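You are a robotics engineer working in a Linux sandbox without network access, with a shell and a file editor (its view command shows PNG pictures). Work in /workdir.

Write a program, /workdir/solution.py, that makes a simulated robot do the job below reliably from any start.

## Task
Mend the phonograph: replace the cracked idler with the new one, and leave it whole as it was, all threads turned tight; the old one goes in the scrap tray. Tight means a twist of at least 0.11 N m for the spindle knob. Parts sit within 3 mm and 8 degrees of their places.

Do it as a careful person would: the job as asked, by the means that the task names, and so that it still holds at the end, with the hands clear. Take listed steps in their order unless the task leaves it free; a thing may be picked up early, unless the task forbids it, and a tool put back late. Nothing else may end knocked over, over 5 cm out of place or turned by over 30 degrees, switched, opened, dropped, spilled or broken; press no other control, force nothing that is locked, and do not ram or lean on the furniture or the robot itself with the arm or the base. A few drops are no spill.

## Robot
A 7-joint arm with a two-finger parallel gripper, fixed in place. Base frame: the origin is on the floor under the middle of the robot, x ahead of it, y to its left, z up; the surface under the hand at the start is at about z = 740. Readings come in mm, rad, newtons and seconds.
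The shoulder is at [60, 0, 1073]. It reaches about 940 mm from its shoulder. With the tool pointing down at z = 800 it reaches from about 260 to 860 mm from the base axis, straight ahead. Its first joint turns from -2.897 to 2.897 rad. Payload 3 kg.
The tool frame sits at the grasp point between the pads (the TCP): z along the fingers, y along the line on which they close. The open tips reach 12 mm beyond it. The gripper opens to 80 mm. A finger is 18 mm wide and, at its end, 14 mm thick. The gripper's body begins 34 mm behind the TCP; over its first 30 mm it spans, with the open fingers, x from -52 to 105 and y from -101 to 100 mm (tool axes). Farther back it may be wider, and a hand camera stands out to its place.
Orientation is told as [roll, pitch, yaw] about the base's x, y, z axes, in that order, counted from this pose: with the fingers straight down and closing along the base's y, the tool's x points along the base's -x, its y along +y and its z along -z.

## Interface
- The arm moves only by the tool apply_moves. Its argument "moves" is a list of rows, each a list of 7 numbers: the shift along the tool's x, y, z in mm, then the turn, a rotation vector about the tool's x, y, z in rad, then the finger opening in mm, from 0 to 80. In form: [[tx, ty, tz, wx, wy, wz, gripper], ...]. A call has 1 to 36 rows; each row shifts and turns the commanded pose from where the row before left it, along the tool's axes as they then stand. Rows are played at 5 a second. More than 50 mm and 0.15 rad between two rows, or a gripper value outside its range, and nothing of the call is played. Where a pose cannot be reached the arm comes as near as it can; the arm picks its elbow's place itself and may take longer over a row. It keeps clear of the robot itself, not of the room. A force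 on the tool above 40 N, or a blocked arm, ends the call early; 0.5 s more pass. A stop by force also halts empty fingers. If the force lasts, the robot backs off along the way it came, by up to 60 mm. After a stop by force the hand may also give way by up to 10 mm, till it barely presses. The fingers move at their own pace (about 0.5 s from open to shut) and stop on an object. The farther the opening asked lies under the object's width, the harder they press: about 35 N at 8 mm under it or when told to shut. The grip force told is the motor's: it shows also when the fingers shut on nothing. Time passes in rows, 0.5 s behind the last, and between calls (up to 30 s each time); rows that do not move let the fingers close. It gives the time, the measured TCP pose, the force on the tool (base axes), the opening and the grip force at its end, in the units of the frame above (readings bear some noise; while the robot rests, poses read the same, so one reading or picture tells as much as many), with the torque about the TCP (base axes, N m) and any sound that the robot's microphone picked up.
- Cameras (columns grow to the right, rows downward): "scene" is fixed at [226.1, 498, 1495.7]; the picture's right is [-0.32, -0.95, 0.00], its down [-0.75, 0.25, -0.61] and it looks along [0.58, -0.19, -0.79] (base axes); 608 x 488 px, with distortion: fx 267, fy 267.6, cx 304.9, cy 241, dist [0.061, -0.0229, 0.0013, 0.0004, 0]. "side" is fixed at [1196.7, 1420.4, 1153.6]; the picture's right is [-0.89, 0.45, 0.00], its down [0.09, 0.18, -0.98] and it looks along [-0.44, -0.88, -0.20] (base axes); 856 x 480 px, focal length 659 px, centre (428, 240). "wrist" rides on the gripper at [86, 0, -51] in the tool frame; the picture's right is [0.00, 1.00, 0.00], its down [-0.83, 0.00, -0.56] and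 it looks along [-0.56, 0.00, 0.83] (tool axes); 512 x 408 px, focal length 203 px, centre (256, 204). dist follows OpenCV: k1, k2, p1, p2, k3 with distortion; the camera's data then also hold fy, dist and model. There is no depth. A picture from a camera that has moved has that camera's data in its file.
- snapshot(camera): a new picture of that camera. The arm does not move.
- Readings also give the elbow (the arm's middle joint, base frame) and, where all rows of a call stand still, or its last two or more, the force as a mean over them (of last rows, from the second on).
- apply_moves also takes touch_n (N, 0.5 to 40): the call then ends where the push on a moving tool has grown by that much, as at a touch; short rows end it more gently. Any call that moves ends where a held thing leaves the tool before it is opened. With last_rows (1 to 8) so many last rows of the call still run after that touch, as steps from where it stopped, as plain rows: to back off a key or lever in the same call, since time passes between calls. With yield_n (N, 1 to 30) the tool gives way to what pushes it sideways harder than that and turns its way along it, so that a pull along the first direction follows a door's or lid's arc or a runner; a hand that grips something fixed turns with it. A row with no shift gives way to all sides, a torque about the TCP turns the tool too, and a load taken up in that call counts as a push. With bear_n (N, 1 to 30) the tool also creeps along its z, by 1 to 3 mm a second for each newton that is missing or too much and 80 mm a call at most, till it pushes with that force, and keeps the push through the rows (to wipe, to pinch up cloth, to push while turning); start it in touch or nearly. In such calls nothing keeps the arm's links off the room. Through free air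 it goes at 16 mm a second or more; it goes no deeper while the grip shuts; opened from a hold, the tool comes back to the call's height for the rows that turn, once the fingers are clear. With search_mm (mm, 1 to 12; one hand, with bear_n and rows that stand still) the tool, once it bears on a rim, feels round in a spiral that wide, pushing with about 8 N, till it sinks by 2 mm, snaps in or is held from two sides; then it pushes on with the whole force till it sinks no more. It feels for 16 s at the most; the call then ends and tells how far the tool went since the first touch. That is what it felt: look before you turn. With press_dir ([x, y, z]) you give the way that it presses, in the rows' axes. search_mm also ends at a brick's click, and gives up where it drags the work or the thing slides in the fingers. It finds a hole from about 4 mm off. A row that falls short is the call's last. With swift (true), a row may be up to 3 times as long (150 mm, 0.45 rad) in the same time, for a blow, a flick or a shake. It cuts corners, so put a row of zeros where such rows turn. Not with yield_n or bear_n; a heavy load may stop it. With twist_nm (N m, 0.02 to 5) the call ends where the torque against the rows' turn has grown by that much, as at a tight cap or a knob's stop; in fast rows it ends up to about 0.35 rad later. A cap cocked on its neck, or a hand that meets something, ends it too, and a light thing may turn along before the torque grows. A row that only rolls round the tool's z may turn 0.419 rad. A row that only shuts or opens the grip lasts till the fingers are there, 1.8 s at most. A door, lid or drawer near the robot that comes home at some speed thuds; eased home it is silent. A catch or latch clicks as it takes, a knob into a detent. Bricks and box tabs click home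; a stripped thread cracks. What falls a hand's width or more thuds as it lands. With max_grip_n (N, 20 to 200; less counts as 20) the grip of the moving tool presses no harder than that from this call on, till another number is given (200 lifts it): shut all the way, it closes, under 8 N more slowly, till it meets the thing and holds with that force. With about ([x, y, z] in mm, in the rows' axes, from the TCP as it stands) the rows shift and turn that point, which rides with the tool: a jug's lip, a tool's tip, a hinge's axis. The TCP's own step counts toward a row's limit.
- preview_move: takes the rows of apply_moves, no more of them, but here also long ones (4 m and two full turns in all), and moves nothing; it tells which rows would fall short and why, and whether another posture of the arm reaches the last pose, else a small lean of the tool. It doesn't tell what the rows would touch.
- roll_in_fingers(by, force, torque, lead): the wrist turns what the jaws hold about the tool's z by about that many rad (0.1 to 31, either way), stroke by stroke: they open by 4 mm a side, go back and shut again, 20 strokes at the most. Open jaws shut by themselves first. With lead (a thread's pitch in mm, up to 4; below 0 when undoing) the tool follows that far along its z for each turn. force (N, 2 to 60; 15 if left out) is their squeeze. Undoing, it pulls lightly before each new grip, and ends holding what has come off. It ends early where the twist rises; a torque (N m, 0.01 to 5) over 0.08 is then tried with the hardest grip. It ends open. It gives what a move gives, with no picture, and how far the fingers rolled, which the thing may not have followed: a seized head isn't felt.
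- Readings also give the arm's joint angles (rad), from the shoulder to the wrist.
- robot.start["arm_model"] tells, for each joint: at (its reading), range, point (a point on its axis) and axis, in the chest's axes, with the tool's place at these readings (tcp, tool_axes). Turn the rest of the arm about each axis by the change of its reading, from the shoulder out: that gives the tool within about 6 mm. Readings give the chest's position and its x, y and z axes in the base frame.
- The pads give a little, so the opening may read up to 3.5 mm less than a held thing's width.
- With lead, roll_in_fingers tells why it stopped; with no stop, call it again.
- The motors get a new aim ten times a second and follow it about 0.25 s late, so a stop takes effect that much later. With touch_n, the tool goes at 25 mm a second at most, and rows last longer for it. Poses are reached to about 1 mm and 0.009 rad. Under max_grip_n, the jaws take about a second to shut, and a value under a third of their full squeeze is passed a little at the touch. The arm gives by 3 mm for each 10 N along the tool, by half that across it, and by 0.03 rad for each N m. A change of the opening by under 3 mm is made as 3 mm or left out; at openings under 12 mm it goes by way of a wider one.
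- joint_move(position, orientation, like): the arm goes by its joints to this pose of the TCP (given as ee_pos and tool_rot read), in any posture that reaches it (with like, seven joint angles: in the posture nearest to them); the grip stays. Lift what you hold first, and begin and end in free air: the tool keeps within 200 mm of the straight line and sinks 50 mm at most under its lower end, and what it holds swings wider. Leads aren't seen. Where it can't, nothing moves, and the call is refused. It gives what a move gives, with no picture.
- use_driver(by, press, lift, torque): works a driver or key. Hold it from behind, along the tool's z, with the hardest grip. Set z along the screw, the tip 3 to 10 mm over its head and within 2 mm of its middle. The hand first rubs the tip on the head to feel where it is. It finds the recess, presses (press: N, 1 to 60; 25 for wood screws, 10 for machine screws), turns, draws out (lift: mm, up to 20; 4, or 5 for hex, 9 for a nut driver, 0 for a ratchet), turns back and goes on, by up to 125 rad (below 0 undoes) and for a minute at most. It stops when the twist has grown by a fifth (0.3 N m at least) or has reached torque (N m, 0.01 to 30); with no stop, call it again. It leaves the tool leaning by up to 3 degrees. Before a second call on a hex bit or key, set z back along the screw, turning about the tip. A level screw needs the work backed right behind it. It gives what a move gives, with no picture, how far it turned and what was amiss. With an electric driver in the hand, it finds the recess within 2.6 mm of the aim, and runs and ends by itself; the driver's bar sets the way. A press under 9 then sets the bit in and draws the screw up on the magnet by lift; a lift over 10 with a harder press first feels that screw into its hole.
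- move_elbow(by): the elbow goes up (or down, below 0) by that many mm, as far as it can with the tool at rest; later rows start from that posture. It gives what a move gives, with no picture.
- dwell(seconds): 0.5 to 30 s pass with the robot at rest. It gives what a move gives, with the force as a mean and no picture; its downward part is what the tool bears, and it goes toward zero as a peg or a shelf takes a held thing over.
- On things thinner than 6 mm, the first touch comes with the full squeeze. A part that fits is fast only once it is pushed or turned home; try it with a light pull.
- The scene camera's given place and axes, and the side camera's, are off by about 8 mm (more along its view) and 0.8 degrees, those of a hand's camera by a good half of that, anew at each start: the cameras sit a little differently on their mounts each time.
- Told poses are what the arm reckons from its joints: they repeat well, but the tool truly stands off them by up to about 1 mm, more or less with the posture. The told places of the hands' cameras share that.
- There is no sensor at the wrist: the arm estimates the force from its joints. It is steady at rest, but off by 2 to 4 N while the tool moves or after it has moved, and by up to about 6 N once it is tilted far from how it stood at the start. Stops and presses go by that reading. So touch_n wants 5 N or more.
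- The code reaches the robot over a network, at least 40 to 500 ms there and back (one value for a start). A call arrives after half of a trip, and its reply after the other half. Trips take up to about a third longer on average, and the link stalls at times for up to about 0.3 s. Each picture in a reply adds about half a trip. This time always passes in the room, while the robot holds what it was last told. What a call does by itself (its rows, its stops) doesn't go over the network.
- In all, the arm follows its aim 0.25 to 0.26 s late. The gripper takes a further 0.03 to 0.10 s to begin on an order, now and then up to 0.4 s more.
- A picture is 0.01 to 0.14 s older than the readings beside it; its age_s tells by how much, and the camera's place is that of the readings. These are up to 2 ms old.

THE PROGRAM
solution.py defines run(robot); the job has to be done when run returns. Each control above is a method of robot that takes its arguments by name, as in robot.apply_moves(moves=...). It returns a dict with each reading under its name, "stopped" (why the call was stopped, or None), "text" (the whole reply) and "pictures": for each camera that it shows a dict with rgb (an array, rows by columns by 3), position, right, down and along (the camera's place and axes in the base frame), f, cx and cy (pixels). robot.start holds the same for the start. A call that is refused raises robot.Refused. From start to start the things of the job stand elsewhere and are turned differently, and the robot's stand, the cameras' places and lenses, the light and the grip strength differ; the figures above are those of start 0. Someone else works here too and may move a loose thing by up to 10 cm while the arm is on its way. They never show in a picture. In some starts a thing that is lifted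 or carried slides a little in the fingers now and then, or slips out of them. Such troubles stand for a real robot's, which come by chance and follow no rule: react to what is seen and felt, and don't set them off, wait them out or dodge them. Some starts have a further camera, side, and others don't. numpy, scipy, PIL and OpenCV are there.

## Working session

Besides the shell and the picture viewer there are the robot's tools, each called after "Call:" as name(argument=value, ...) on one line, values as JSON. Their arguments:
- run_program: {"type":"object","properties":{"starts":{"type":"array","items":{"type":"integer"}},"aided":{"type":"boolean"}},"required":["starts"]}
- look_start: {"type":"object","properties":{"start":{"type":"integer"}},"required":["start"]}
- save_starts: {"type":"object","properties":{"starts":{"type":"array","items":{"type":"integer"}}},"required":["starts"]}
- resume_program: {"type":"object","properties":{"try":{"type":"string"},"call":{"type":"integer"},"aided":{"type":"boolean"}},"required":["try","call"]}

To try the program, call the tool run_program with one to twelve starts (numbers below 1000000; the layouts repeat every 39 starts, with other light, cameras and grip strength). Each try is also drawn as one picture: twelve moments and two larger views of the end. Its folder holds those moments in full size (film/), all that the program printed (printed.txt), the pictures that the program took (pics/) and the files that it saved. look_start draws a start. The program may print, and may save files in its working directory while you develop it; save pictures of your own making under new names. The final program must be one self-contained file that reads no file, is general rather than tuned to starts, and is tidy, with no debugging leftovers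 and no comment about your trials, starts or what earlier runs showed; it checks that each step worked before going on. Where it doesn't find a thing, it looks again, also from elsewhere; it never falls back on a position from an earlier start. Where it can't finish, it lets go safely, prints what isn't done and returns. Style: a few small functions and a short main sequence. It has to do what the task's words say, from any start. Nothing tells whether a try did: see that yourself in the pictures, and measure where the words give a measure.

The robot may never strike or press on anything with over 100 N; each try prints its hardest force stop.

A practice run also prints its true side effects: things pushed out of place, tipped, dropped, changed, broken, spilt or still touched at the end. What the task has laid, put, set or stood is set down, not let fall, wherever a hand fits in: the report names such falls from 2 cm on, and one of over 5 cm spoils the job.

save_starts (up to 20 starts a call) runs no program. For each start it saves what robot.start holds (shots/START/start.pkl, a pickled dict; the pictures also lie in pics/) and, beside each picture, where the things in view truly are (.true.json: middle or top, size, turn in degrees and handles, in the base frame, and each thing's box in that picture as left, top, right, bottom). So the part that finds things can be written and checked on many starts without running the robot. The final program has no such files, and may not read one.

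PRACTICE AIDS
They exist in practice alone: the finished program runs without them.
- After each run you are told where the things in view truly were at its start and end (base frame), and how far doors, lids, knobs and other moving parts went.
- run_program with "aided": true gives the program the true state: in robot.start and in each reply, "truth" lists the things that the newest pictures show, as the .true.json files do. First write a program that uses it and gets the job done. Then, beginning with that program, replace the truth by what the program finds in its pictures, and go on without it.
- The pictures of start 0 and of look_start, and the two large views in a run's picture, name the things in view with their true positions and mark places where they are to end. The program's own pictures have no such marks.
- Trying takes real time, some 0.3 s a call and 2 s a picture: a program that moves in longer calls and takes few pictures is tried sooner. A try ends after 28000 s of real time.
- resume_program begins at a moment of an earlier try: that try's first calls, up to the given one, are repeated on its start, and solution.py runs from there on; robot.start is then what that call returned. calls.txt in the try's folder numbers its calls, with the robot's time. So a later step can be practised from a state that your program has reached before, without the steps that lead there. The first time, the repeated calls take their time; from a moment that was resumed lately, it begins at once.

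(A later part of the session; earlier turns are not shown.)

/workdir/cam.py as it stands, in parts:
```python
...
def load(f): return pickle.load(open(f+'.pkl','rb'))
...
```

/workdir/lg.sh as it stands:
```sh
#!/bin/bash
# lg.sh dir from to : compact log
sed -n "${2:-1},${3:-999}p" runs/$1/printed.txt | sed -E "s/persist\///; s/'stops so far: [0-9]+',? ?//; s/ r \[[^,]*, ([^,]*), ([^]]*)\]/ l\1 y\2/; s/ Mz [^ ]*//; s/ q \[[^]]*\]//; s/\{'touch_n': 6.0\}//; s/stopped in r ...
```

```bash
cd /workdir; ./lg.sh 019_start10 1 175 200 | grep -v turn_knob | sed -n '18,400p' | sed -E "s/\['out of reach,approached as far as the arm can: row 1'?,?\]//" | cut -c1-150
```

```text
18 pass_over/rise/move t 25.2 p [703.5,158.4,885.1] l-0.002 y-1.66 F [0.2,-0.5,-1.9] w 0.0 19.4 el 1273 
19 unscrew/pass_over/move t 26.1 p [703.8,158.8,885.2] l-0.002 y-1.763 F [-0.9,0.0,0.0] w 0.0 19.5 el 1272 
20 unscrew/touch_top/move t 27.0 p [703.8,158.6,881.7] l-0.002 y-1.761 F [-1.2,-0.5,1.6] w 0.0 19.7 el 1271 
21 unscrew/touch_top/feel t 29.4 p [704.2,158.7,865.3] l0.0 y-1.761 F [-1.8,-0.7,1.5] w 0.0 19.4 el 1262 ['TOUCH']
22 touch_top/rise/move t 30.3 p [704.0,158.6,874.3] l-0.002 y-1.761 F [-1.4,-1.6,-1.4] w 0.0 19.3 el 1268 
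58 take_off/unscrew/feel t 101.7 p [704.2,158.5,867.4] l-0.002 y-2.437 F [0.3,0.9,-1.2] w 26.9 28.6 el 1283 
59 lift/rise/move t 103.3 p [704.0,157.9,886.4] l-0.002 y-2.437 F [0.5,0.6,-1.3] w 26.9 28.5 el 1291 
60 set_down/pass_over/move t 108.8 p [702.9,-11.0,877.4] l-0.001 y0.745 F [0.1,-0.3,-1.4] w 26.9 28.0 el 1303 
61 set_down/pass_over/raise_elbow {'by': 100} t 109.8 p [702.9,-11.3,877.4] l-0.001 y0.747 F [0.1,-0.3,-1.3] w 26.9 27.4 el 1303 
62 set_down/lower/move t 111.1 p [702.3,-11.4,820.6] l-0.001 y0.747 F [-1.1,-0.4,0.6] w 26.9 27.7 el 1277 
63 set_down/lower/feel t 114.3 p [701.8,-11.4,766.7] l-0.001 y0.747 F [0.1,-0.4,0.9] w 26.9 28.2 el 1248 ['TOUCH']
64 release/grip/stay t 115.3 p [702.5,-11.7,766.8] l-0.001 y0.747 F [-0.35,-0.68,0.76] w 37.0 0.2 el 1247 
65 pass_over/rise/move t 116.8 p [702.0,-11.2,870.9] l-0.001 y0.747 F [-0.3,0.2,0.2] w 37.0 0.2 el 1301 
66 travel/pass_over/move t 119.1 p [704.2,157.8,870.5] l0.002 y0.237 F [0.4,0.9,-1.1] w 47.9 0.0 el 1286 
67 travel/lower/feel t 120.7 p [704.6,157.7,869.4] l0.002 y0.237 F [0.9,0.5,-0.5] w 47.9 0.1 el 1286 
68 take_off/take/look snapshot
69 take_off/take/move t 121.8 p [704.6,157.7,869.4] l0.002 y0.237 F [1.0,0.4,-0.6] w 47.9 0.1 el 1286 
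70 take/lower/feel t 123.9 p [704.2,158.3,838.7] l0.002 y0.237 F [0.8,-0.9,2.0] w 47.9 0.1 el 1272 
71 take/grip/stay t 125.0 p [704.3,158.2,838.8] l0.002 y0.237 F [0.75,-0.74,2.0] w 36.5 28.2 el 1272 
72 lift/rise/move t 128.9 p [704.2,158.8,902.0] l0.002 y0.237 F [-1.0,1.0,-4.9] w 35.9 28.1 el 1298 
73 pass_over/rise/move t 129.8 p [704.2,158.5,904.1] l0.002 y0.237 F [-0.9,0.9,-4.6] w 35.9 28.3 el 1300 
74 set_down/pass_over/move t 132.6 p [793.0,-95.8,903.5] l0.0 y0.239 F [-1.4,0.5,-1.7] w 35.9 28.5 el 1235 
75 set_down/lower/move t 134.1 p [793.0,-96.7,806.3] l-0.002 y0.239 F [-1.7,2.2,-1.8] w 35.9 28.0 el 1190 
76 set_down/lower/feel t 135.6 p [792.6,-96.2,795.3] l0.0 y0.239 F [-2.0,1.6,-0.6] w 35.9 28.1 el 1184 ['TOUCH']
77 release/grip/stay t 136.5 p [792.7,-96.3,795.6] l0.0 y0.239 F [-1.78,1.61,0.31] w 48.1 0.0 el 1184 
78 pass_over/rise/move t 137.7 p [792.4,-95.6,870.6] l0.0 y0.239 F [0.1,0.1,0.9] w 48.1 0.1 el 1224 
79 travel/pass_over/move t 139.8 p [746.0,200.1,871.3] l0.0 y0.244 F [-0.1,1.0,1.8] w 23.9 0.0 el 1249 
80 travel/lower/feel t 141.4 p [746.5,199.9,846.4] l-0.002 y0.244 F [-0.2,0.5,3.0] w 23.9 0.2 el 1237 
81 take_off/take/look snapshot
82 take_off/take/move t 142.7 p [745.8,199.0,846.7] l-0.002 y0.244 F [-0.3,1.1,2.6] w 23.9 0.2 el 1238 
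83 take/lower/feel t 144.8 p [746.1,199.4,816.6] l-0.002 y0.244 F [-0.6,0.8,1.7] w 23.9 0.1 el 1222 
84 take/grip/stay t 145.9 p [746.0,199.6,816.7] l-0.002 y0.244 F [-0.7,0.98,1.88] w 13.9 28.3 el 1222 
85 lift/rise/move t 147.6 p [746.0,199.0,833.0] l0.0 y0.244 F [-1.1,-0.1,0.1] w 13.9 28.2 el 1231 ['heard: pop']
86 pass_over/rise/move t 149.0 p [746.2,199.2,871.3] l0.0 y0.244 F [-1.3,1.1,-1.4] w 13.9 27.8 el 1248 
87 set_down/pass_over/move t 150.5 p [754.4,113.9,872.4] l-0.002 y0.246 F [-0.4,2.1,0.2] w 13.9 28.5 el 1257 
88 set_down/lower/feel t 154.4 p [755.1,113.4,803.2] l0.0 y0.244 F [-1.5,0.3,3.7] w 13.9 27.7 el 1223 ['TOUCH']
89 release/grip/stay t 155.5 p [754.2,113.8,803.2] l0.0 y0.244 F [-0.74,0.72,2.67] w 23.7 0.1 el 1224 
90 pass_over/rise/move t 156.8 p [754.4,113.8,871.1] l-0.002 y0.244 F [0.7,0.3,0.2] w 23.7 0.1 el 1256 
91 travel/pass_over/move t 157.9 p [746.5,199.1,870.8] l0.0 y0.241 F [0.0,-0.9,-0.5] w 52.7 0.1 el 1248 
92 travel/lower/feel t 160.0 p [747.0,199.8,836.9] l0.0 y0.242 F [-0.7,0.0,0.9] w 52.7 0.1 el 1232 
93 take_off/take/look snapshot
94 take_off/take/move t 161.3 p [745.5,199.4,837.2] l-0.002 y0.242 F [-0.1,0.2,0.3] w 52.7 0.0 el 1233 
95 take/lower/feel t 163.2 p [746.2,199.3,808.0] l-0.002 y0.242 F [-0.2,-0.5,1.4] w 52.7 0.2 el 1218 
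96 take/grip/stay t 164.7 p [746.0,199.4,807.8] l-0.002 y0.242 F [-0.35,-0.59,1.36] w 42.0 28.4 el 1218 
97 lift/rise/move t 166.8 p [745.4,199.4,833.3] l-0.002 y0.242 F [-0.6,0.0,-0.8] w 42.0 27.7 el 1232 
98 pass_over/rise/move t 168.8 p [745.3,199.5,889.1] l0.0 y0.242 F [0.0,-0.2,-1.4] w 42.0 27.7 el 1257 
99 scrap/pass_over/move t 174.8 p [697.5,505.2,888.8] l0.199 y-2.548 F [0.3,-1.0,1.0] w 42.0 27.9 el 1171 
100 scrap/pass_over/raise_elbow {'by': 100} t 176.1 p [697.4,505.6,889.1] l0.199 y-2.548 F [0.0,-0.3,-0.1] w 42.0 27.6 el 1176 
101 scrap/look snapshot
102 set_down/pass_over/move t 177.7 p [695.0,504.4,817.3] l0.2 y-2.54 F [-0.7,0.3,-0.5] w 42.0 27.8 el 1142 
103 set_down/lower/feel t 180.7 p [694.7,504.9,771.3] l0.197 y-2.539 F [1.0,1.2,2.1] w 42.0 27.6 el 1110 ['TOUCH']
104 release/grip/stay t 181.6 p [694.8,504.9,771.3] l0.197 y-2.539 F [1.38,1.27,1.7] w 52.1 0.1 el 1110 
105 scrap/rise/move t 182.6 p [695.9,504.3,811.8] l0.199 y-2.539 F [0.9,1.0,0.0] w 52.1 0.0 el 1138 
106 scrap/look snapshot
107 confirm/rise/move t 183.7 p [695.1,504.4,846.1] l0.197 y-2.539 F [1.1,-0.4,-0.2] w 52.1 0.0 el 1158 
108 scrap/confirm/look snapshot
109 travel/pass_over/move t 192.1 p [758.7,399.2,835.0] l0.105 y-0.861 F [-0.6,0.7,0.9] w 52.1 0.0 el 1127 
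110 travel/pass_over/move t 193.8 p [768.4,383.8,833.0] l0.147 y-1.511 F [0.0,0.3,2.0] w 52.1 0.0 el 1111 
111 travel/pass_over/raise_elbow {'by': 100} t 195.1 p [768.4,384.2,833.1] l0.147 y-1.506 F [-0.1,0.3,2.2] w 52.1 0.0 el 1111 
112 travel/lower/move t 196.0 p [768.3,384.0,827.0] l0.147 y-1.506 F [1.0,-0.1,3.3] w 52.1 0.1 el 1108 
113 travel/lower/feel t 198.1 p [767.9,384.7,795.3] l0.147 y-1.506 F [0.2,-0.5,1.3] w 52.1 0.2 el 1087 
114 take_off/take/look snapshot
115 take_off/take/move t 199.4 p [766.4,383.2,795.6] l0.147 y-1.506 F [0.4,-0.5,0.8] w 52.1 0.1 el 1092 
116 take/lower/feel t 201.5 p [766.9,384.1,764.9] l0.149 y-1.499 F [-1.3,1.0,3.4] w 52.1 0.0 el 1066 
117 take/grip/stay t 203.1 p [767.0,383.5,764.4] l0.147 y-1.501 F [-1.36,0.58,3.13] w 43.0 27.8 el 1065 
118 lift/rise/move t 204.4 p [767.2,383.7,774.5] l0.147 y-1.501 F [-2.1,-0.2,-0.3] w 43.0 28.6 el 1075 
119 pass_over/rise/move t 207.4 p [766.8,383.9,885.7] l0.147 y-1.501 F [-1.6,0.0,-2.6] w 43.0 28.1 el 1144 
120 travel/pass_over/move t 211.4 p [746.7,200.7,884.4] l0.145 y0.438 F [-0.8,1.3,0.7] w 43.0 28.0 el 1227 
121 travel/pass_over/raise_elbow {'by': 100} t 212.4 p [746.6,200.7,884.5] l0.143 y0.436 F [-0.9,1.4,0.5] w 43.0 28.2 el 1228 
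122 travel/lower/feel t 215.2 p [746.4,201.1,834.5] l0.143 y0.436 F [-0.9,1.1,2.4] w 43.0 27.8 el 1206 
123 slip_on/lower/feel t 217.6 p [747.4,200.7,814.9] l0.145 y0.436 F [0.8,0.0,1.4] w 43.0 27.9 el 1195 ['TOUCH']
124 slip_on/lower/feel t 219.5 p [747.4,200.6,808.2] l0.143 y0.436 F [0.7,-0.4,3.2] w 43.0 28.6 el 1190 ['TOUCH']
125 release/grip/stay t 220.6 p [746.4,201.1,808.0] l0.143 y0.436 F [0.57,-0.42,2.62] w 52.1 0.0 el 1192 
126 confirm/rise/move t 221.6 p [746.4,200.6,843.3] l0.143 y0.436 F [0.2,0.1,0.5] w 52.1 0.1 el 1209 
127 put_on/confirm/look snapshot
128 pass_over/rise/move t 222.8 p [746.3,201.1,875.8] l0.143 y0.436 F [-0.6,0.6,0.9] w 52.1 0.1 el 1225 
129 travel/pass_over/move t 223.9 p [754.4,113.9,876.9] l0.0 y0.244 F [-0.4,1.4,0.6] w 23.9 0.0 el 1259 
130 travel/lower/move t 224.8 p [755.0,113.5,870.7] l0.002 y0.242 F [-0.2,0.2,0.9] w 23.9 0.1 el 1256 
131 travel/lower/feel t 227.1 p [755.1,113.6,832.9] l0.002 y0.242 F [-0.6,-0.2,1.2] w 23.9 0.1 el 1239 
132 take_off/take/look snapshot
133 take_off/take/move t 228.3 p [756.1,113.4,833.0] l0.002 y0.242 F [-1.1,0.2,0.5] w 23.9 0.0 el 1238 
134 take/lower/feel t 230.3 p [755.9,112.8,803.0] l0.002 y0.242 F [-0.2,0.5,1.0] w 23.9 0.1 el 1222 
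135 take/grip/stay t 231.4 p [755.9,112.9,803.2] l0.002 y0.242 F [-0.22,0.49,1.01] w 13.9 27.6 el 1223 
136 lift/rise/move t 232.7 p [756.1,113.5,813.7] l0.002 y0.242 F [0.0,-0.4,-1.3] w 13.9 27.7 el 1228 
137 pass_over/rise/move t 234.6 p [755.7,113.6,871.8] l0.002 y0.244 F [-1.4,0.9,-0.2] w 13.9 28.1 el 1256 
138 travel/pass_over/move t 236.0 p [745.3,199.4,871.6] l0.003 y0.243 F [-1.1,-1.9,0.9] w 13.9 28.7 el 1249 
139 travel/lower/feel t 238.3 p [745.8,199.6,833.0] l0.002 y0.243 F [-1.9,-0.5,3.5] w 13.9 27.8 el 1230 
140 slip_on/lower/feel t 240.5 p [746.1,199.9,817.9] l0.002 y0.243 F [0.4,-1.3,3.8] w 13.9 28.2 el 1222 ['TOUCH']
141 press_on/press/stay {'bear_n': 22,'press_dir': [-0.0008999991973745955,1.1072601805629681e-06,0.9999995950000273]} t 243.6 p [746.8,200.0,817.3] l
142 release/grip/stay t 245.2 p [746.8,199.9,816.6] l-0.005 y0.243 F [-0.58,-2.01,2.72] w 23.7 0.0 el 1222 
143 confirm/rise/move t 246.1 p [746.0,199.7,841.1] l-0.004 y0.243 F [0.1,-0.3,-1.0] w 23.7 0.1 el 1235 
144 confirm/rise/move t 246.9 p [746.0,199.8,852.7] l-0.005 y0.244 F [-1.1,-0.4,-2.6] w 23.7 0.2 el 1241 
145 press_on/confirm/look snapshot
146 press_on/touch_top/move t 248.6 p [745.0,199.9,835.5] l-0.002 y0.242 F [-0.6,0.4,0.4] w 0.0 22.2 el 1233 
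147 press_on/touch_top/feel t 250.3 p [745.2,200.0,827.2] l-0.002 y0.242 F [0.1,0.2,1.8] w 0.0 22.1 el 1229 ['TOUCH']
148 touch_top/rise/move t 251.1 p [744.5,198.9,836.0] l-0.002 y0.242 F [0.6,-0.4,0.2] w 0.0 21.4 el 1233 
149 press_on/feel t 253.0 p [745.3,200.3,827.0] l-0.002 y0.242 F [0.1,-1.1,0.0] w 0.0 21.9 el 1229 ['TOUCH']
150 press_on/press/stay {'bear_n': 30,'press_dir': [0.0034697416347425846,-0.0006869700389399225,0.999993744463011]} t 256.1 p [745.3,200.4,825.5] l-0
151 press_on/rise/move t 257.0 p [745.8,200.3,825.7] l-0.007 y0.245 F [-4.7,-1.4,16.3] w 0.0 21.4 el 1228 
152 press_on/rise/move t 257.8 p [745.6,200.3,825.8] l-0.007 y0.245 F [2.2,0.1,4.2] w 0.0 22.1 el 1228 
a pose is out of reach; trying again
153 let_go/rise/move t 259.1 p [744.9,199.8,917.8] l-0.001 y0.244 F [-1.7,1.7,-1.5] w 0.0 21.7 el 1269 
154 let_go/move t 259.9 p [745.5,200.0,920.5] l0.002 y0.244 F [-1.4,0.8,-0.9] w 0.0 21.8 el 1267 
155 travel/pass_over/move t 261.2 p [748.0,199.6,871.5] l0.005 y0.237 F [-0.5,-1.1,-0.4] w 23.9 0.1 el 1247 
156 travel/lower/feel t 262.9 p [747.9,198.8,847.0] l0.007 y0.237 F [-1.1,-0.1,1.2] w 23.9 0.1 el 1235 
157 take_off/take/look snapshot
158 take_off/take/move t 264.2 p [746.7,199.6,847.0] l0.005 y0.237 F [-0.7,-0.4,0.5] w 23.9 0.1 el 1236 
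159 take/lower/feel t 266.2 p [747.0,198.8,816.1] l0.005 y0.237 F [1.2,-0.3,1.6] w 23.9 0.1 el 1221 
160 take/grip/stay t 267.3 p [746.7,199.9,816.3] l0.005 y0.239 F [0.9,1.28,1.35] w 14.1 28.4 el 1221 
161 lift/rise/move t 269.0 p [744.7,198.3,824.7] l0.014 y0.238 F [-2.3,1.5,-16.9] w 13.9 28.0 el 1227 
162 lift/rise/move t 270.2 p [748.6,198.6,839.5] l0.005 y0.237 F [-3.0,-0.8,-17.9] w 14.1 28.0 el 1232 
a pose is out of reach; trying again
163 pass_over/rise/move t 272.5 p [748.7,199.9,873.1] l0.001 y0.237 F [0.1,0.9,1.2] w 14.1 28.3 el 1247 ['heard: pop']
164 set_down/pass_over/move t 274.7 p [755.9,113.7,873.6] l0.001 y0.237 F [-0.6,0.4,0.7] w 14.1 27.3 el 1257 
165 set_down/lower/feel t 278.4 p [756.7,114.3,811.9] l-0.005 y0.244 F [-3.1,2.1,2.0] w 14.1 28.1 el 1228 ['TOUCH']
166 set_down/lower/feel t 279.4 p [756.7,114.3,812.0] l-0.005 y0.243 F [-2.9,0.8,0.0] w 14.1 27.8 el 1228 ['TOUCH']
167 release/grip/stay t 280.5 p [756.7,114.2,812.2] l0.0 y0.244 F [-3.11,0.85,-0.01] w 23.9 0.2 el 1226 
168 let_go/rise/move t 281.8 p [755.9,114.6,919.7] l-0.002 y0.244 F [0.9,0.9,-1.1] w 23.9 0.1 el 1276 
169 let_go/move t 282.6 p [755.8,113.2,919.4] l0.0 y0.244 F [0.9,1.4,-0.3] w 23.9 0.0 el 1276 
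170 travel/pass_over/move t 283.8 p [755.3,113.2,871.0] l0.0 y0.243 F [-0.3,-1.0,0.1] w 23.9 0.1 el 1256 
171 travel/lower/feel t 286.1 p [755.3,114.3,831.9] l0.0 y0.244 F [-1.1,0.2,1.8] w 23.9 0.1 el 1239 
172 take_off/take/look snapshot
173 take_off/take/move t 287.3 p [759.3,114.6,832.6] l0.0 y0.244 F [-1.9,0.4,-0.5] w 23.9 0.1 el 1235 
```

```bash
cd /workdir && cat > tr.py <<'EOF'
import pickle,glob,sys
# tr.py rundir : true places at each snapshot, only changes
last={}
for f in sorted(glob.glob(f'/workdir/runs/{sys.argv[1]}/v*.pkl')):
    d=pickle.load(open(f,'rb')); o=[]
    for t in d['truth'] or []:
        if 'centre' not in t or 'shirt' in t['name']: continue
        v=(tuple(int(x) for x in t['centre']),t['tilt'])
        l=last.get(t['name'])
        if l is None or max(abs(a-b) for a,b in zip(v[0],l[0]))>=2 or abs(v[1]-l[1])>3:
            if l is not None or len(sys.argv)>2: o.append(f"{t['name'].replace('phonograph ','')} {v[0]} y{t['yaw']:.0f}"+(f" TILT{v[1]}" if v[1] else ''))
            last[t['name']]=v
    if o: print(f[-7:-4],d['tag'].replace('persist/','')[:30],'|',' ; '.join(o))
EOF
python tr.py 019_start10; for s in 22 0 1 3 9 17 24 32 5 13 30; do echo "== $s"; grep -v "^[0-9]" runs/019_start$s/printed.txt; grep -c "leant" runs/019_start$s/printed.txt; done
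```

```text
068 put_aside/take_off/take/look | spindle knob (702, -12, 757) y-3
081 put_aside/take_off/take/look | platter (793, -96, 770) y86
093 scrap/take_off/take/look | idler cap (755, 113, 794) y88
101 scrap/look | cracked idler (699, 507, 879) y-70 TILT11
106 scrap/look | cracked idler (697, 506, 757) y-70
127 put_on/confirm/look | new idler (746, 200, 797) y-159
145 press_on/confirm/look | idler cap (746, 200, 809) y96
172 press_on/take_off/take/look | case (736, 198, 797) y88 ; new idler (774, 198, 797) y-164 ; idler cap (759, 114, 794) y87
193 press_on/confirm/look | idler cap (724, 207, 796) y-21 TILT90
211 press_on/confirm/look | idler cap (727, 189, 794) y51 TILT180
== 22
The phonograph is mended.
0
== 0
The phonograph is mended.
0
== 1
The phonograph is mended.
0
== 3
The phonograph is mended.
0
== 9
The phonograph is mended.
0
== 17
The phonograph is mended.
0
== 24
The phonograph is mended.
0
== 32
The phonograph is mended.
0
== 5
the new idler slipped out of the fingers; trying again
The phonograph is mended.
0
== 13
the spindle knob does not go on its shaft; trying again
The phonograph is mended.
0
== 30
The phonograph is mended.
0
```

```bash
cd /workdir && for s in 018_start0 018_start10 018_start20 018_start22; do n=$(grep "heard: pop" runs/$s/printed.txt | head -1 | cut -d' ' -f1); ./lg.sh $s $((n-2)) $n 170; done; echo; for s in 10 22 0 1 3 9 17 24 32 5 13 30; do grep "press_on/press/stay" runs/019_start$s/printed.txt | sed -E "s/persist.press_on.press.stay //; s/, 'press_dir[^}]*//; s/ r \[[^]]*\]//; s/ Mz.* el [0-9]*//" | sed "s/^/$s: /"; done; sed -n 141,142p runs/019_start10/calls.txt | cut -c1-300; ./lg.sh 019_start10 176 200 170
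```

```text
90 take/grip/stay t 155.5 p [665.2,289.3,816.1] l-0.003 y0.405 F [-0.21,-0.83,-0.48] w 13.7 35.4 el 1258 
91 take_off/lift/move t 156.7 p [665.1,289.3,816.2] l0.0 y0.405 F [3.4,-0.8,-11.5] w 13.7 35.4 el 1258 
92 take_off/lift/move t 157.8 p [664.8,290.3,826.4] l-0.002 y0.407 F [1.0,1.3,-2.4] w 13.7 35.3 el 1263 ['heard: pop']
86 take/grip/stay t 141.6 p [745.9,199.7,816.5] l0.0 y0.248 F [-0.14,0.73,1.86] w 13.9 28.1 el 1222 
87 take_off/lift/move t 142.7 p [745.8,199.7,816.5] l0.003 y0.248 F [5.1,2.3,-8.8] w 13.9 27.9 el 1222 
88 take_off/lift/move t 144.2 p [746.8,200.1,828.7] l-0.002 y0.239 F [-0.3,1.1,0.9] w 13.9 28.3 el 1228 ['heard: pop']
87 take/grip/stay t 153.1 p [851.8,68.4,817.0] l0.204 y-1.86 F [0.95,-0.72,0.48] w 13.8 42.7 el 1133 
88 take_off/lift/move t 154.2 p [851.8,68.4,817.0] l0.203 y-1.862 F [7.3,-0.7,-10.0] w 13.8 43.0 el 1134 
89 take_off/lift/move t 155.5 p [851.7,68.8,829.5] l0.201 y-1.862 F [0.4,0.8,0.2] w 13.8 43.1 el 1141 ['heard: pop']
86 take/grip/stay t 156.9 p [749.4,195.8,816.5] l-0.003 y0.234 F [0.57,-0.6,1.11] w 13.9 33.4 el 1221 
87 take_off/lift/move t 158.2 p [749.4,195.8,816.6] l0.0 y0.234 F [6.0,0.8,-9.8] w 13.9 33.1 el 1223 
88 take_off/lift/move t 159.4 p [749.6,196.1,828.5] l-0.002 y0.234 F [0.6,-0.2,-0.2] w 13.9 32.7 el 1228 ['heard: pop']

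10: 141 {'bear_n': 22} t 243.6 p [746.8, 200.0, 817.3] F [-4.4, -3.16, 20.26] 
10: 150 {'bear_n': 30} t 256.1 p [745.3, 200.4, 825.5] F [-10.63, -2.91, 26.01] ['heard: snap']
10: 189 {'bear_n': 22} t 313.2 p [747.8, 200.0, 813.7] F [-5.42, -2.18, 19.69] 
10: 207 {'bear_n': 22} t 340.1 p [745.8, 199.9, 813.6] F [-6.34, -2.24, 20.83] 
22: 139 {'bear_n': 22} t 263.5 p [750.3, 196.0, 815.3] F [-6.97, -0.73, 19.48] ['heard: snap']
0: 143 {'bear_n': 22} t 255.5 p [666.0, 289.6, 814.3] F [-11.27, -2.04, 19.77] ['heard: snap']
1: 142 {'bear_n': 22} t 231.0 p [697.7, 278.6, 816.2] F [-4.9, -3.37, 19.98] ['heard: snap']
3: 140 {'bear_n': 22} t 231.9 p [769.2, 186.6, 814.2] F [-3.16, -1.65, 19.04] ['heard: snap']
9: 144 {'bear_n': 22} t 281.6 p [660.8, 289.7, 816.2] F [-6.32, -1.06, 19.56] ['heard: snap']
17: 139 {'bear_n': 22} t 285.9 p [746.0, 249.2, 817.1] F [-7.15, -1.53, 19.35] ['heard: snap']
24: 145 {'bear_n': 22} t 263.7 p [698.0, 238.5, 815.0] F [-6.61, -2.8, 19.87] ['heard: snap']
32: 136 {'bear_n': 22} t 226.1 p [641.3, 131.0, 815.9] F [-6.74, -3.26, 20.01] ['heard: snap']
5: 151 {'bear_n': 22} t 289.7 p [659.5, 238.8, 813.5] F [-6.12, -1.33, 19.65] ['heard: snap']
13: 139 {'bear_n': 22} t 223.4 p [775.7, 130.9, 815.5] F [-9.0, 1.37, 19.39] ['heard: snap']
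30: 136 {'bear_n': 22} t 225.6 p [723.9, 127.3, 814.1] F [-5.57, 0.1, 19.56] ['heard: snap']
141 243.6 s apply_moves
142 245.2 s apply_moves
174 take/lower/feel t 289.3 p [760.5,114.4,809.8] l0.0 y0.241 F [1.0,1.0,1.5] w 23.9 0.1 el 1222 ['TOUCH']
175 take/lower/feel t 290.6 p [760.0,114.2,809.8] l0.0 y0.236 F [1.3,1.9,0.4] w 23.9 0.0 el 1224 ['TOUCH']
the fingers did not get round the idler cap; trying again
176 let_go/rise/move t 292.0 p [758.6,114.1,919.7] l-0.002 y0.241 F [-0.4,-0.5,0.3] w 23.9 0.1 el 1273 
177 let_go/move t 292.8 p [758.7,114.0,919.4] l-0.002 y0.239 F [-0.3,-0.4,0.2] w 23.9 0.1 el 1273 
178 travel/pass_over/move t 294.2 p [759.3,113.9,871.2] l-0.007 y-0.059 F [-1.6,1.4,1.1] w 23.9 0.0 el 1253 
179 travel/lower/feel t 296.5 p [759.1,114.5,832.2] l-0.005 y-0.056 F [-0.3,-0.1,1.5] w 23.9 0.0 el 1235 
180 take_off/take/look snapshot
181 take_off/take/move t 297.7 p [759.3,114.4,832.5] l0.002 y-0.056 F [-0.7,0.2,0.4] w 23.9 0.0 el 1235 
182 take/lower/feel t 299.6 p [759.3,114.2,802.6] l0.002 y-0.056 F [1.4,-1.4,1.3] w 23.9 0.0 el 1218 
183 take/grip/stay t 300.6 p [759.3,114.1,802.5] l0.002 y-0.056 F [1.36,-1.37,1.33] w 14.3 28.0 el 1218 
184 lift/rise/move t 301.9 p [759.0,113.8,812.4] l0.002 y-0.056 F [0.0,-1.2,-0.3] w 14.3 28.4 el 1225 
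185 pass_over/rise/move t 303.8 p [758.3,114.6,872.1] l0.002 y-0.056 F [1.3,-0.1,-0.3] w 14.3 28.2 el 1253 
186 travel/pass_over/move t 305.3 p [746.1,199.3,871.6] l0.003 y-0.057 F [-0.5,-0.8,0.7] w 14.3 27.9 el 1248 
187 travel/lower/feel t 307.5 p [746.1,199.5,833.4] l0.003 y-0.057 F [0.5,-0.2,1.2] w 14.3 28.3 el 1230 
188 slip_on/lower/feel t 310.1 p [746.7,200.0,814.2] l0.002 y-0.056 F [-0.8,-0.9,1.5] w 14.3 27.9 el 1220 ['TOUCH']
189 press_on/press/stay {'bear_n': 22,'press_dir': [-0.0009007366568948469,-0.0005988922596142588,0.9999994150005971]} t 313.2 p [747.8,200.0,813.7] l-0.01 y-0.061 F [-5.
190 release/grip/stay t 314.8 p [747.7,200.1,813.5] l-0.012 y-0.063 F [-1.6,0.03,2.65] w 24.4 0.0 el 1220 
191 confirm/rise/move t 315.8 p [746.3,199.9,836.0] l0.0 y-0.061 F [-1.8,0.4,0.5] w 24.4 0.0 el 1232 
192 confirm/rise/move t 316.7 p [746.1,200.2,848.6] l0.0 y-0.061 F [-1.9,-0.8,0.7] w 24.4 0.0 el 1238 
193 press_on/confirm/look snapshot
the idler cap is not in its place; trying again
194 let_go/rise/move t 318.2 p [746.8,200.5,920.5] l-0.002 y-0.061 F [-0.7,-0.9,-0.2] w 24.4 0.2 el 1267 
195 let_go/move t 319.1 p [746.7,200.3,920.4] l0.002 y-0.063 F [-0.6,-0.5,-0.1] w 24.4 0.1 el 1266 
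196 travel/pass_over/move t 321.1 p [726.2,207.3,871.0] l0.002 y0.648 F [-0.4,-1.1,0.3] w 24.4 0.0 el 1264 
```

```bash
cd /workdir && ./lg.sh 019_start5 108 140 170 | sed -E "s/\['out of reach,approached as far as the arm can: row 1'?,?\]//"; python tr.py 019_start5; ./lg.sh 019_start13 165 205 170 | grep -v turn_knob;  python tr.py 019_start13
```

```text
108 scrap/confirm/look snapshot
109 travel/pass_over/move t 213.9 p [667.0,435.4,816.3] l0.0 y-1.047 F [-1.1,0.2,-0.3] w 52.0 0.1 el 1179 
110 travel/pass_over/raise_elbow {'by': 100} t 215.2 p [667.1,434.6,816.9] l0.0 y-1.046 F [-0.6,0.7,-0.1] w 52.0 0.0 el 1184 ['out of reach,approached as far as the arm c
111 travel/lower/feel t 217.2 p [666.7,434.7,793.4] l0.0 y-1.044 F [0.1,0.1,0.7] w 52.0 0.0 el 1171 
112 take_off/take/look snapshot
113 take_off/take/move t 219.0 p [667.4,435.3,793.0] l0.0 y-1.044 F [0.3,0.0,0.2] w 52.0 0.1 el 1169 
114 take/lower/feel t 221.4 p [666.7,434.9,763.0] l0.0 y-1.044 F [0.3,-1.1,2.1] w 52.0 0.0 el 1151 
115 take/grip/stay t 223.2 p [666.8,435.3,763.5] l-0.002 y-1.052 F [0.41,-0.7,2.06] w 43.0 32.0 el 1150 
116 lift/rise/move t 224.7 p [666.8,435.3,773.0] l-0.002 y-1.052 F [1.1,0.6,-0.7] w 43.0 31.7 el 1156 
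117 pass_over/rise/move t 226.2 p [667.0,436.4,808.2] l-0.002 y-1.052 F [0.4,1.4,-2.0] w 0.0 25.3 el 1178 ['the held thing left the tool; the commanded pose is now the me
the new idler slipped out of the fingers; trying again
118 let_go/rise/move t 227.7 p [666.8,435.4,919.2] l-0.002 y-1.052 F [1.6,0.1,-0.5] w 0.0 25.2 el 1229 
119 let_go/move t 228.8 p [667.1,437.1,918.8] l-0.002 y-1.052 F [0.4,-0.1,0.1] w 0.0 25.1 el 1227 
120 travel/pass_over/move t 232.3 p [666.9,436.9,918.4] l0.002 y0.63 F [0.9,-0.6,0.6] w 0.0 24.9 el 1235 
121 travel/pass_over/raise_elbow {'by': 100} t 233.5 p [667.0,436.8,918.4] l0.001 y0.627 F [1.3,-0.6,0.6] w 0.0 24.8 el 1235 ['out of reach,approached as far as the arm c
122 <genexpr>/lookouts/look snapshot
123 travel/pass_over/move t 238.7 p [667.1,435.5,813.0] l-0.002 y-1.382 F [0.2,0.6,0.5] w 52.2 0.0 el 1179 
124 travel/pass_over/raise_elbow {'by': 100} t 240.0 p [667.1,435.5,813.4] l-0.004 y-1.379 F [0.9,1.0,-0.6] w 52.2 0.1 el 1183 ['out of reach,approached as far as the arm
125 travel/lower/feel t 241.9 p [667.1,434.8,793.0] l-0.002 y-1.379 F [0.2,0.8,1.1] w 52.2 0.2 el 1171 
126 take_off/take/look snapshot
127 take_off/take/move t 243.7 p [668.6,434.6,792.3] l-0.004 y-1.379 F [0.2,0.4,0.6] w 52.2 0.1 el 1170 
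128 take/lower/feel t 245.8 p [668.2,434.3,762.8] l-0.002 y-1.381 F [1.7,0.4,0.2] w 52.2 0.0 el 1152 
129 take/grip/stay t 247.6 p [668.1,434.3,762.9] l-0.002 y-1.379 F [1.5,0.41,0.02] w 42.5 31.9 el 1152 
130 lift/rise/move t 249.2 p [667.9,434.3,772.6] l-0.002 y-1.379 F [1.3,0.9,-2.5] w 42.5 31.8 el 1157 
131 pass_over/rise/move t 252.1 p [667.3,434.6,871.4] l-0.004 y-1.379 F [0.0,0.6,-3.3] w 42.5 32.6 el 1211 
132 travel/pass_over/move t 255.4 p [657.7,238.4,870.6] l0.0 y0.145 F [-0.3,1.5,-0.7] w 42.0 31.0 el 1300 
133 travel/pass_over/raise_elbow {'by': 100} t 256.6 p [658.1,238.2,871.7] l0.0 y0.15 F [0.6,0.3,-0.3] w 42.0 31.2 el 1302 ['out of reach,approached as far as the arm can
134 travel/lower/feel t 259.3 p [658.0,238.6,833.3] l0.0 y0.15 F [-0.2,1.2,0.4] w 42.0 30.7 el 1283 
135 slip_on/lower/feel t 262.5 p [658.7,238.4,807.0] l0.0 y0.15 F [-1.6,0.6,2.4] w 42.0 30.9 el 1269 ['TOUCH']
136 release/grip/stay t 263.8 p [658.7,238.5,807.0] l0.0 y0.15 F [-1.05,0.68,1.64] w 52.0 0.1 el 1269 
137 confirm/rise/move t 265.0 p [657.7,238.4,842.1] l0.0 y0.15 F [0.5,1.0,-0.4] w 52.0 0.1 el 1289 
138 put_on/confirm/look snapshot
139 pass_over/rise/move t 266.8 p [657.9,238.2,869.6] l0.0 y0.15 F [0.0,-0.6,0.1] w 52.0 0.1 el 1301 
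068 put_aside/take_off/take/look | spindle knob (594, 34, 757) y-9
081 put_aside/take_off/take/look | platter (694, -40, 770) y85
093 scrap/take_off/take/look | idler cap (662, 155, 794) y74
100 scrap/look | cracked idler (595, 553, 862) y112
106 scrap/look | cracked idler (597, 555, 757) y-139
138 put_on/confirm/look | new idler (658, 238, 797) y175
155 press_on/confirm/look | idler cap (658, 238, 808) y91
171 put_on/confirm/look | platter (613, 200, 814) y86
165 take/lower/feel t 256.3 p [708.5,-76.3,766.3] l-0.003 y0.633 F [2.3,0.3,0.8] w 37.1 0.1 el 1241 
166 take/grip/stay t 257.2 p [708.4,-76.3,766.3] l-0.003 y0.633 F [2.25,0.29,0.62] w 26.5 43.8 el 1241 
167 lift/rise/move t 258.4 p [707.7,-76.4,775.6] l-0.003 y0.633 F [-1.3,0.8,-2.2] w 26.5 44.4 el 1247 
168 pass_over/rise/move t 261.0 p [707.9,-75.9,874.9] l-0.003 y0.633 F [-0.5,-1.2,-1.2] w 26.2 43.8 el 1298 
169 travel/pass_over/move t 263.0 p [733.3,89.3,874.7] l0.003 y0.136 F [0.6,1.4,-1.4] w 26.2 43.9 el 1278 
170 travel/lower/feel t 263.9 p [733.3,89.3,873.4] l0.004 y0.127 F [1.5,2.2,-1.4] w 26.2 44.4 el 1278 
171 slip_on/lower/feel t 265.6 p [732.6,89.8,861.6] l0.002 y0.129 F [0.5,0.2,-2.3] w 26.2 44.1 el 1273 ['TOUCH']
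172 slip_on/lower/feel t 266.7 p [732.6,89.8,861.6] l0.004 y0.129 F [0.4,0.0,-2.0] w 26.2 43.7 el 1273 ['TOUCH']
173 slip_on/press/stay {'bear_n': 10,'press_dir': [-0.0008987315460503701,0.0006018970608284184,0.999999415000597],'search_mm': 4} t 283.8 p [730.3,88.5,861.5] l0.003 y0.
174 slip_on/lower/feel t 285.0 p [730.3,88.5,861.5] l0.003 y0.122 F [0.0,0.8,-1.3] w 26.2 44.0 el 1275 ['TOUCH']
175 slip_on/lower/feel t 286.0 p [730.3,88.5,861.5] l0.003 y0.122 F [-0.1,0.7,-1.4] w 26.2 44.4 el 1275 ['TOUCH']
the spindle knob does not go on its shaft; trying again
176 pass_over/rise/move t 287.0 p [730.0,88.6,875.6] l0.003 y0.122 F [1.9,1.0,-2.1] w 26.2 44.2 el 1281 
177 set_down/pass_over/move t 289.1 p [707.6,-76.7,875.0] l0.001 y0.628 F [-1.2,-1.2,-3.8] w 26.2 44.3 el 1298 
178 set_down/lower/move t 290.3 p [708.0,-76.4,818.0] l0.001 y0.628 F [0.5,1.3,-1.4] w 26.2 43.9 el 1270 
179 set_down/lower/feel t 293.5 p [708.5,-76.1,767.7] l0.001 y0.628 F [0.1,2.1,2.1] w 26.2 44.5 el 1242 ['TOUCH']
180 release/grip/stay t 294.5 p [708.5,-76.1,767.6] l0.001 y0.628 F [2.84,1.36,-2.08] w 37.1 0.0 el 1242 
181 let_go/rise/move t 295.9 p [707.4,-76.7,919.3] l0.003 y0.628 F [-0.4,-1.2,-0.3] w 37.1 0.0 el 1314 
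182 let_go/move t 296.6 p [707.8,-76.5,919.9] l0.001 y0.628 F [-0.5,-1.1,0.0] w 37.1 0.0 el 1314 
183 travel/pass_over/move t 298.1 p [708.5,-75.9,814.0] l0.002 y0.637 F [-0.4,-0.7,-2.6] w 37.1 0.0 el 1268 
184 travel/lower/feel t 299.4 p [708.4,-76.1,796.2] l0.002 y0.637 F [1.1,0.8,-2.8] w 37.1 0.1 el 1260 
185 take_off/take/look snapshot
186 take_off/take/move t 300.4 p [709.0,-76.8,796.4] l0.002 y0.637 F [2.0,2.0,-2.8] w 37.1 0.0 el 1259 
187 take/lower/feel t 302.4 p [709.4,-76.3,766.4] l0.002 y0.637 F [1.6,0.6,0.0] w 37.1 0.1 el 1241 
188 take/grip/stay t 303.3 p [709.0,-76.7,766.2] l-0.003 y0.637 F [0.8,0.56,-0.67] w 26.5 45.1 el 1241 
189 lift/rise/move t 304.5 p [708.4,-76.6,775.9] l-0.003 y0.637 F [2.6,0.3,-3.0] w 26.5 43.9 el 1248 
190 pass_over/rise/move t 307.1 p [708.4,-76.4,875.0] l-0.003 y0.637 F [0.3,-0.1,-1.7] w 26.5 44.1 el 1297 
191 travel/pass_over/move t 309.1 p [732.8,90.1,874.9] l0.002 y0.134 F [0.2,-0.9,-1.6] w 26.5 44.5 el 1278 
192 travel/lower/feel t 309.9 p [732.8,90.0,873.7] l0.002 y0.136 F [0.0,0.6,-1.8] w 26.5 44.0 el 1278 
193 slip_on/lower/feel t 311.8 p [733.1,90.1,863.0] l0.002 y0.136 F [0.8,0.2,-1.1] w 26.5 44.2 el 1273 ['TOUCH']
194 slip_on/lower/feel t 312.9 p [733.1,90.0,863.0] l0.002 y0.136 F [1.4,0.3,-1.4] w 26.5 44.3 el 1273 ['TOUCH']
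195 slip_on/press/stay {'bear_n': 10,'press_dir': [-0.0005999998130416724,4.256171524000496e-07,0.9999998200000055],'search_mm': 4} t 321.6 p [729.1,88.3,859.3] l-0.002 y
196 slip_on/lower/feel t 322.7 p [729.1,88.3,859.3] l-0.002 y0.132 F [1.8,1.6,-1.3] w 26.5 44.3 el 1275 ['TOUCH']
197 slip_on/lower/feel t 323.8 p [729.1,88.3,859.3] l-0.002 y0.132 F [1.9,1.2,-1.5] w 26.5 44.1 el 1275 ['TOUCH']
198 screw_on/roll {'bear_n': 5} t 325.9 p [728.7,88.0,859.0] l0.0 y-1.867 F [1.2,-1.4,4.8] w 26.5 43.9 el 1264 
199 release/grip/stay t 327.3 p [728.7,88.0,859.0] l0.002 y-1.868 F [2.13,-0.34,-1.42] w 37.4 0.0 el 1263 
068 put_aside/take_off/take/look | spindle knob (708, -75, 757) y-3
081 put_aside/take_off/take/look | platter (788, -170, 770) y89
093 scrap/take_off/take/look | idler cap (785, 46, 794) y86
101 scrap/look | cracked idler (699, 456, 867) y-67 TILT3
107 scrap/look | cracked idler (697, 456, 757) y-71
126 put_on/confirm/look | new idler (776, 132, 797) y-168
143 press_on/confirm/look | idler cap (776, 132, 808) y83
159 put_on/confirm/look | platter (733, 91, 814) y89
185 screw_on/take_off/take/look | case (735, 129, 797) y88 ; new idler (772, 130, 797) y-169 ; platter (729, 89, 814) y88
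```

```bash
cd /workdir && for s in 22 0 1 3 9 17 24 32 5 13 30; do echo "== $s $(grep -m1 'survey/touch_top/feel' runs/019_start$s/printed.txt | grep -o 'p \[[^]]*\]')"; grep -E "screw_on/(slip_on/(lower|press)|roll \{|take_off/take/grip)" runs/019_start$s/printed.txt | sed -E "s/persist.screw_on.//; s/\{[^}]*\}//; s/ r \[[^]]*\]//; s/ t [0-9.]*//; s/ Mz.* el [0-9]*//; s/'stopped in row [0-9]*: TOUCH'/T/; s/'stops so far: [0-9]*',? ?//" | cut -c1-330; done
```

```text
== 22 p [708.5, 152.7, 865.2]
170 take_off/take/grip/stay  p [707.8, -18.4, 766.1] F [0.84, 0.43, 1.65] 
175 slip_on/lower/feel  p [710.0, 153.2, 862.9] F [0.7, 1.3, 0.9] [T]
176 slip_on/lower/feel  p [710.2, 153.3, 862.9] F [0.5, 0.7, 1.1] [T]
177 slip_on/press/stay  p [706.8, 151.7, 859.3] F [1.3, 0.67, 8.05] ['the tool went since the first touch: [-3.4, -1.7, -3.4]', 'stopped in row 3: it sank and bears again, or is held from two sides; the commanded pose is now the measured one']
178 slip_on/lower/feel  p [706.8, 151.7, 859.3] F [1.4, -0.1, 1.7] [T]
179 slip_on/lower/feel  p [706.8, 151.7, 859.3] F [1.5, -0.1, 1.5] [T]
180 roll  p [708.0, 152.8, 859.2] F [2.3, 2.7, 4.5] 
== 0 p [627.0, 244.4, 864.1]
170 take_off/take/grip/stay  p [656.3, 79.4, 764.8] F [-1.05, 0.03, -0.89] 
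175 slip_on/lower/feel  p [627.0, 244.4, 858.2] F [0.1, 0.8, -2.7] [T]
176 slip_on/lower/feel  p [627.1, 244.6, 857.9] F [-0.8, 2.4, -1.0] [T]
177 roll  p [626.7, 244.2, 857.4] F [-1.2, -0.3, 2.2] 
== 1 p [657.1, 235.6, 864.9]
172 take_off/take/grip/stay  p [658.6, 65.4, 765.6] F [-0.05, -0.4, 1.19] 
177 slip_on/lower/feel  p [656.5, 234.8, 859.0] F [0.6, -1.1, 1.6] [T]
178 slip_on/lower/feel  p [656.5, 234.8, 859.0] F [0.5, -1.0, 1.9] [T]
179 roll  p [656.6, 234.9, 858.5] F [0.4, -0.6, 4.6] 
== 3 p [729.4, 141.4, 864.9]
167 take_off/take/grip/stay  p [733.2, -27.1, 766.1] F [0.44, -1.53, 0.87] 
172 slip_on/lower/feel  p [729.7, 141.3, 859.6] F [-1.7, -1.0, 2.1] [T]
173 slip_on/lower/feel  p [729.7, 141.3, 859.6] F [-1.6, -1.2, 2.6] [T]
174 roll  p [729.2, 140.8, 859.3] F [-4.9, -3.6, 4.0] 
== 9 p [614.4, 251.0, 865.2]
171 take_off/take/grip/stay  p [593.5, 86.4, 766.3] F [-1.02, 0.66, -1.51] 
176 slip_on/lower/feel  p [614.4, 251.8, 859.6] F [-0.8, -0.5, 0.7] [T]
177 slip_on/lower/feel  p [614.4, 251.8, 859.6] F [-0.5, -0.3, 0.9] [T]
178 roll  p [613.8, 251.0, 859.3] F [-6.0, -2.5, 3.7] 
== 17 p [707.2, 203.9, 865.4]
167 take_off/take/grip/stay  p [727.3, 38.5, 766.4] F [-0.72, 0.75, 1.54] 
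172 slip_on/lower/feel  p [707.9, 204.8, 863.4] F [-0.1, 1.4, 1.6] [T]
173 slip_on/lower/feel  p [708.0, 204.6, 863.4] F [-0.2, 1.5, -1.1] [T]
174 slip_on/press/stay  p [706.2, 203.9, 859.7] F [-0.75, 1.44, 6.11] ['the tool went since the first touch: [-2.2, -1.1, -3.4]', 'stopped in row 3: it sank and bears again, or is held from two sides; the commanded pose is now the measured one']
175 slip_on/lower/feel  p [706.2, 203.9, 859.6] F [-0.5, -0.1, -0.7] [T]
176 slip_on/lower/feel  p [706.2, 203.9, 859.7] F [-0.2, -0.1, -1.0] [T]
177 roll  p [706.1, 203.7, 859.3] F [-1.5, -1.1, 5.8] 
== 24 p [658.5, 195.5, 864.2]
175 take_off/take/grip/stay  p [686.2, 29.2, 765.5] F [0.49, -0.37, 1.38] 
180 slip_on/lower/feel  p [659.6, 196.5, 862.4] F [0.2, -1.1, 1.8] [T]
181 slip_on/lower/feel  p [659.5, 196.4, 862.3] F [-0.1, -0.7, 1.3] [T]
182 slip_on/press/stay  p [657.1, 195.2, 859.0] F [-0.54, -0.73, 7.39] ['the tool went since the first touch: [-2.5, -1.3, -3.4]', 'stopped in row 3: it sank and bears again, or is held from two sides; the commanded pose is now the measured one']
183 slip_on/lower/feel  p [657.1, 195.2, 859.0] F [-0.6, 0.2, 0.5] [T]
184 slip_on/lower/feel  p [657.1, 195.2, 859.0] F [-0.2, 0.3, 0.5] [T]
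185 roll  p [658.4, 196.6, 858.1] F [1.0, 3.1, 4.1] 
== 32 p [600.7, 87.3, 864.8]
163 take_off/take/grip/stay  p [601.7, -82.8, 765.5] F [0.95, -0.94, 1.32] 
168 slip_on/lower/feel  p [600.2, 87.7, 858.8] F [-0.4, -2.0, 2.9] [T]
169 slip_on/lower/feel  p [600.2, 87.7, 858.8] F [0.2, -1.6, 2.8] [T]
170 roll  p [600.1, 87.6, 858.5] F [-0.1, -1.0, 4.0] 
== 5 p [612.7, 200.8, 864.4]
178 take_off/take/grip/stay  p [594.4, 34.9, 765.2] F [0.34, -1.07, 1.72] 
183 slip_on/lower/feel  p [612.5, 200.8, 858.7] F [1.4, -0.9, 3.0] [T]
184 slip_on/lower/feel  p [612.5, 200.8, 858.7] F [1.5, -0.9, 2.7] [T]
185 roll  p [611.9, 199.9, 858.3] F [-2.5, -3.1, 6.5] 
== 13 p [733.7, 90.1, 865.1]
166 take_off/take/grip/stay  p [708.4, -76.3, 766.3] F [2.25, 0.29, 0.62] 
171 slip_on/lower/feel  p [732.6, 89.8, 861.6] F [0.5, 0.2, -2.3] [T]
172 slip_on/lower/feel  p [732.6, 89.8, 861.6] F [0.4, 0.0, -2.0] [T]
173 slip_on/press/stay  p [730.3, 88.5, 861.5] F [0.78, 1.26, 5.09] ['the tool went since the first touch: [-2.6, -1.3, 0.0]']
174 slip_on/lower/feel  p [730.3, 88.5, 861.5] F [0.0, 0.8, -1.3] [T]
175 slip_on/lower/feel  p [730.3, 88.5, 861.5] F [-0.1, 0.7, -1.4] [T]
188 take_off/take/grip/stay  p [709.0, -76.7, 766.2] F [0.8, 0.56, -0.67] 
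193 slip_on/lower/feel  p [733.1, 90.1, 863.0] F [0.8, 0.2, -1.1] [T]
194 slip_on/lower/feel  p [733.1, 90.0, 863.0] F [1.4, 0.3, -1.4] [T]
195 slip_on/press/stay  p [729.1, 88.3, 859.3] F [1.75, 0.52, 5.38] ['the tool went since the first touch: [-4.2, -1.8, -3.4]', 'stopped in row 3: it sank and bears again, or is held from two sides; the commanded pose is now the measured one']
196 slip_on/lower/feel  p [729.1, 88.3, 859.3] F [1.8, 1.6, -1.3] [T]
197 slip_on/lower/feel  p [729.1, 88.3, 859.3] F [1.9, 1.2, -1.5] [T]
198 roll  p [728.7, 88.0, 859.0] F [1.2, -1.4, 4.8] 
== 30 p [680.6, 84.9, 863.8]
163 take_off/take/grip/stay  p [680.9, -85.3, 764.9] F [0.02, 0.4, -0.74] 
168 slip_on/lower/feel  p [680.6, 84.8, 858.2] F [-0.4, -0.1, -0.4] [T]
169 slip_on/lower/feel  p [680.6, 84.8, 858.2] F [-0.7, 0.1, 0.0] [T]
170 roll  p [681.0, 85.0, 857.8] F [-2.5, -0.3, 3.0] 
```

```bash
cd /workdir && cat vm.py | head -30; python - <<'EOF'
import pickle,cv2,numpy as np
ims=[pickle.load(open(f'/workdir/runs/{f}.pkl','rb'))['pic']['rgb'] for f in ['019_start10/v127','019_start10/v132','019_start10/v172','019_start10/v145']]
m=np.vstack([np.hstack(ims[:2]),np.hstack(ims[2:])])
cv2.imwrite('/workdir/pics/m1.png',cv2.resize(m[...,::-1],None,fx=1.4,fy=1.4,interpolation=cv2.INTER_CUBIC))
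EOF
```

```text
import sys,cv2,numpy as np,pickle
out=sys.argv[1]; cols=int(sys.argv[2]); sc=float(sys.argv[3]); fs=sys.argv[4:]
ims=[]
for f in fs:
    i=pickle.load(open(f,'rb'))['pic']['rgb'][:,:,::-1].copy()
    i=cv2.resize(i,None,fx=sc,fy=sc,interpolation=cv2.INTER_CUBIC if sc>1 else cv2.INTER_AREA)
    cv2.putText(i,f.split('start')[-1][:-4],(4,i.shape[0]-8),0,.5,(255,0,255),2); ims.append(i)
while len(ims)%cols: ims.append(ims[0]*0)
cv2.imwrite(out,np.vstack([np.hstack(ims[i:i+cols]) for i in range(0,len(ims),cols)]))
```

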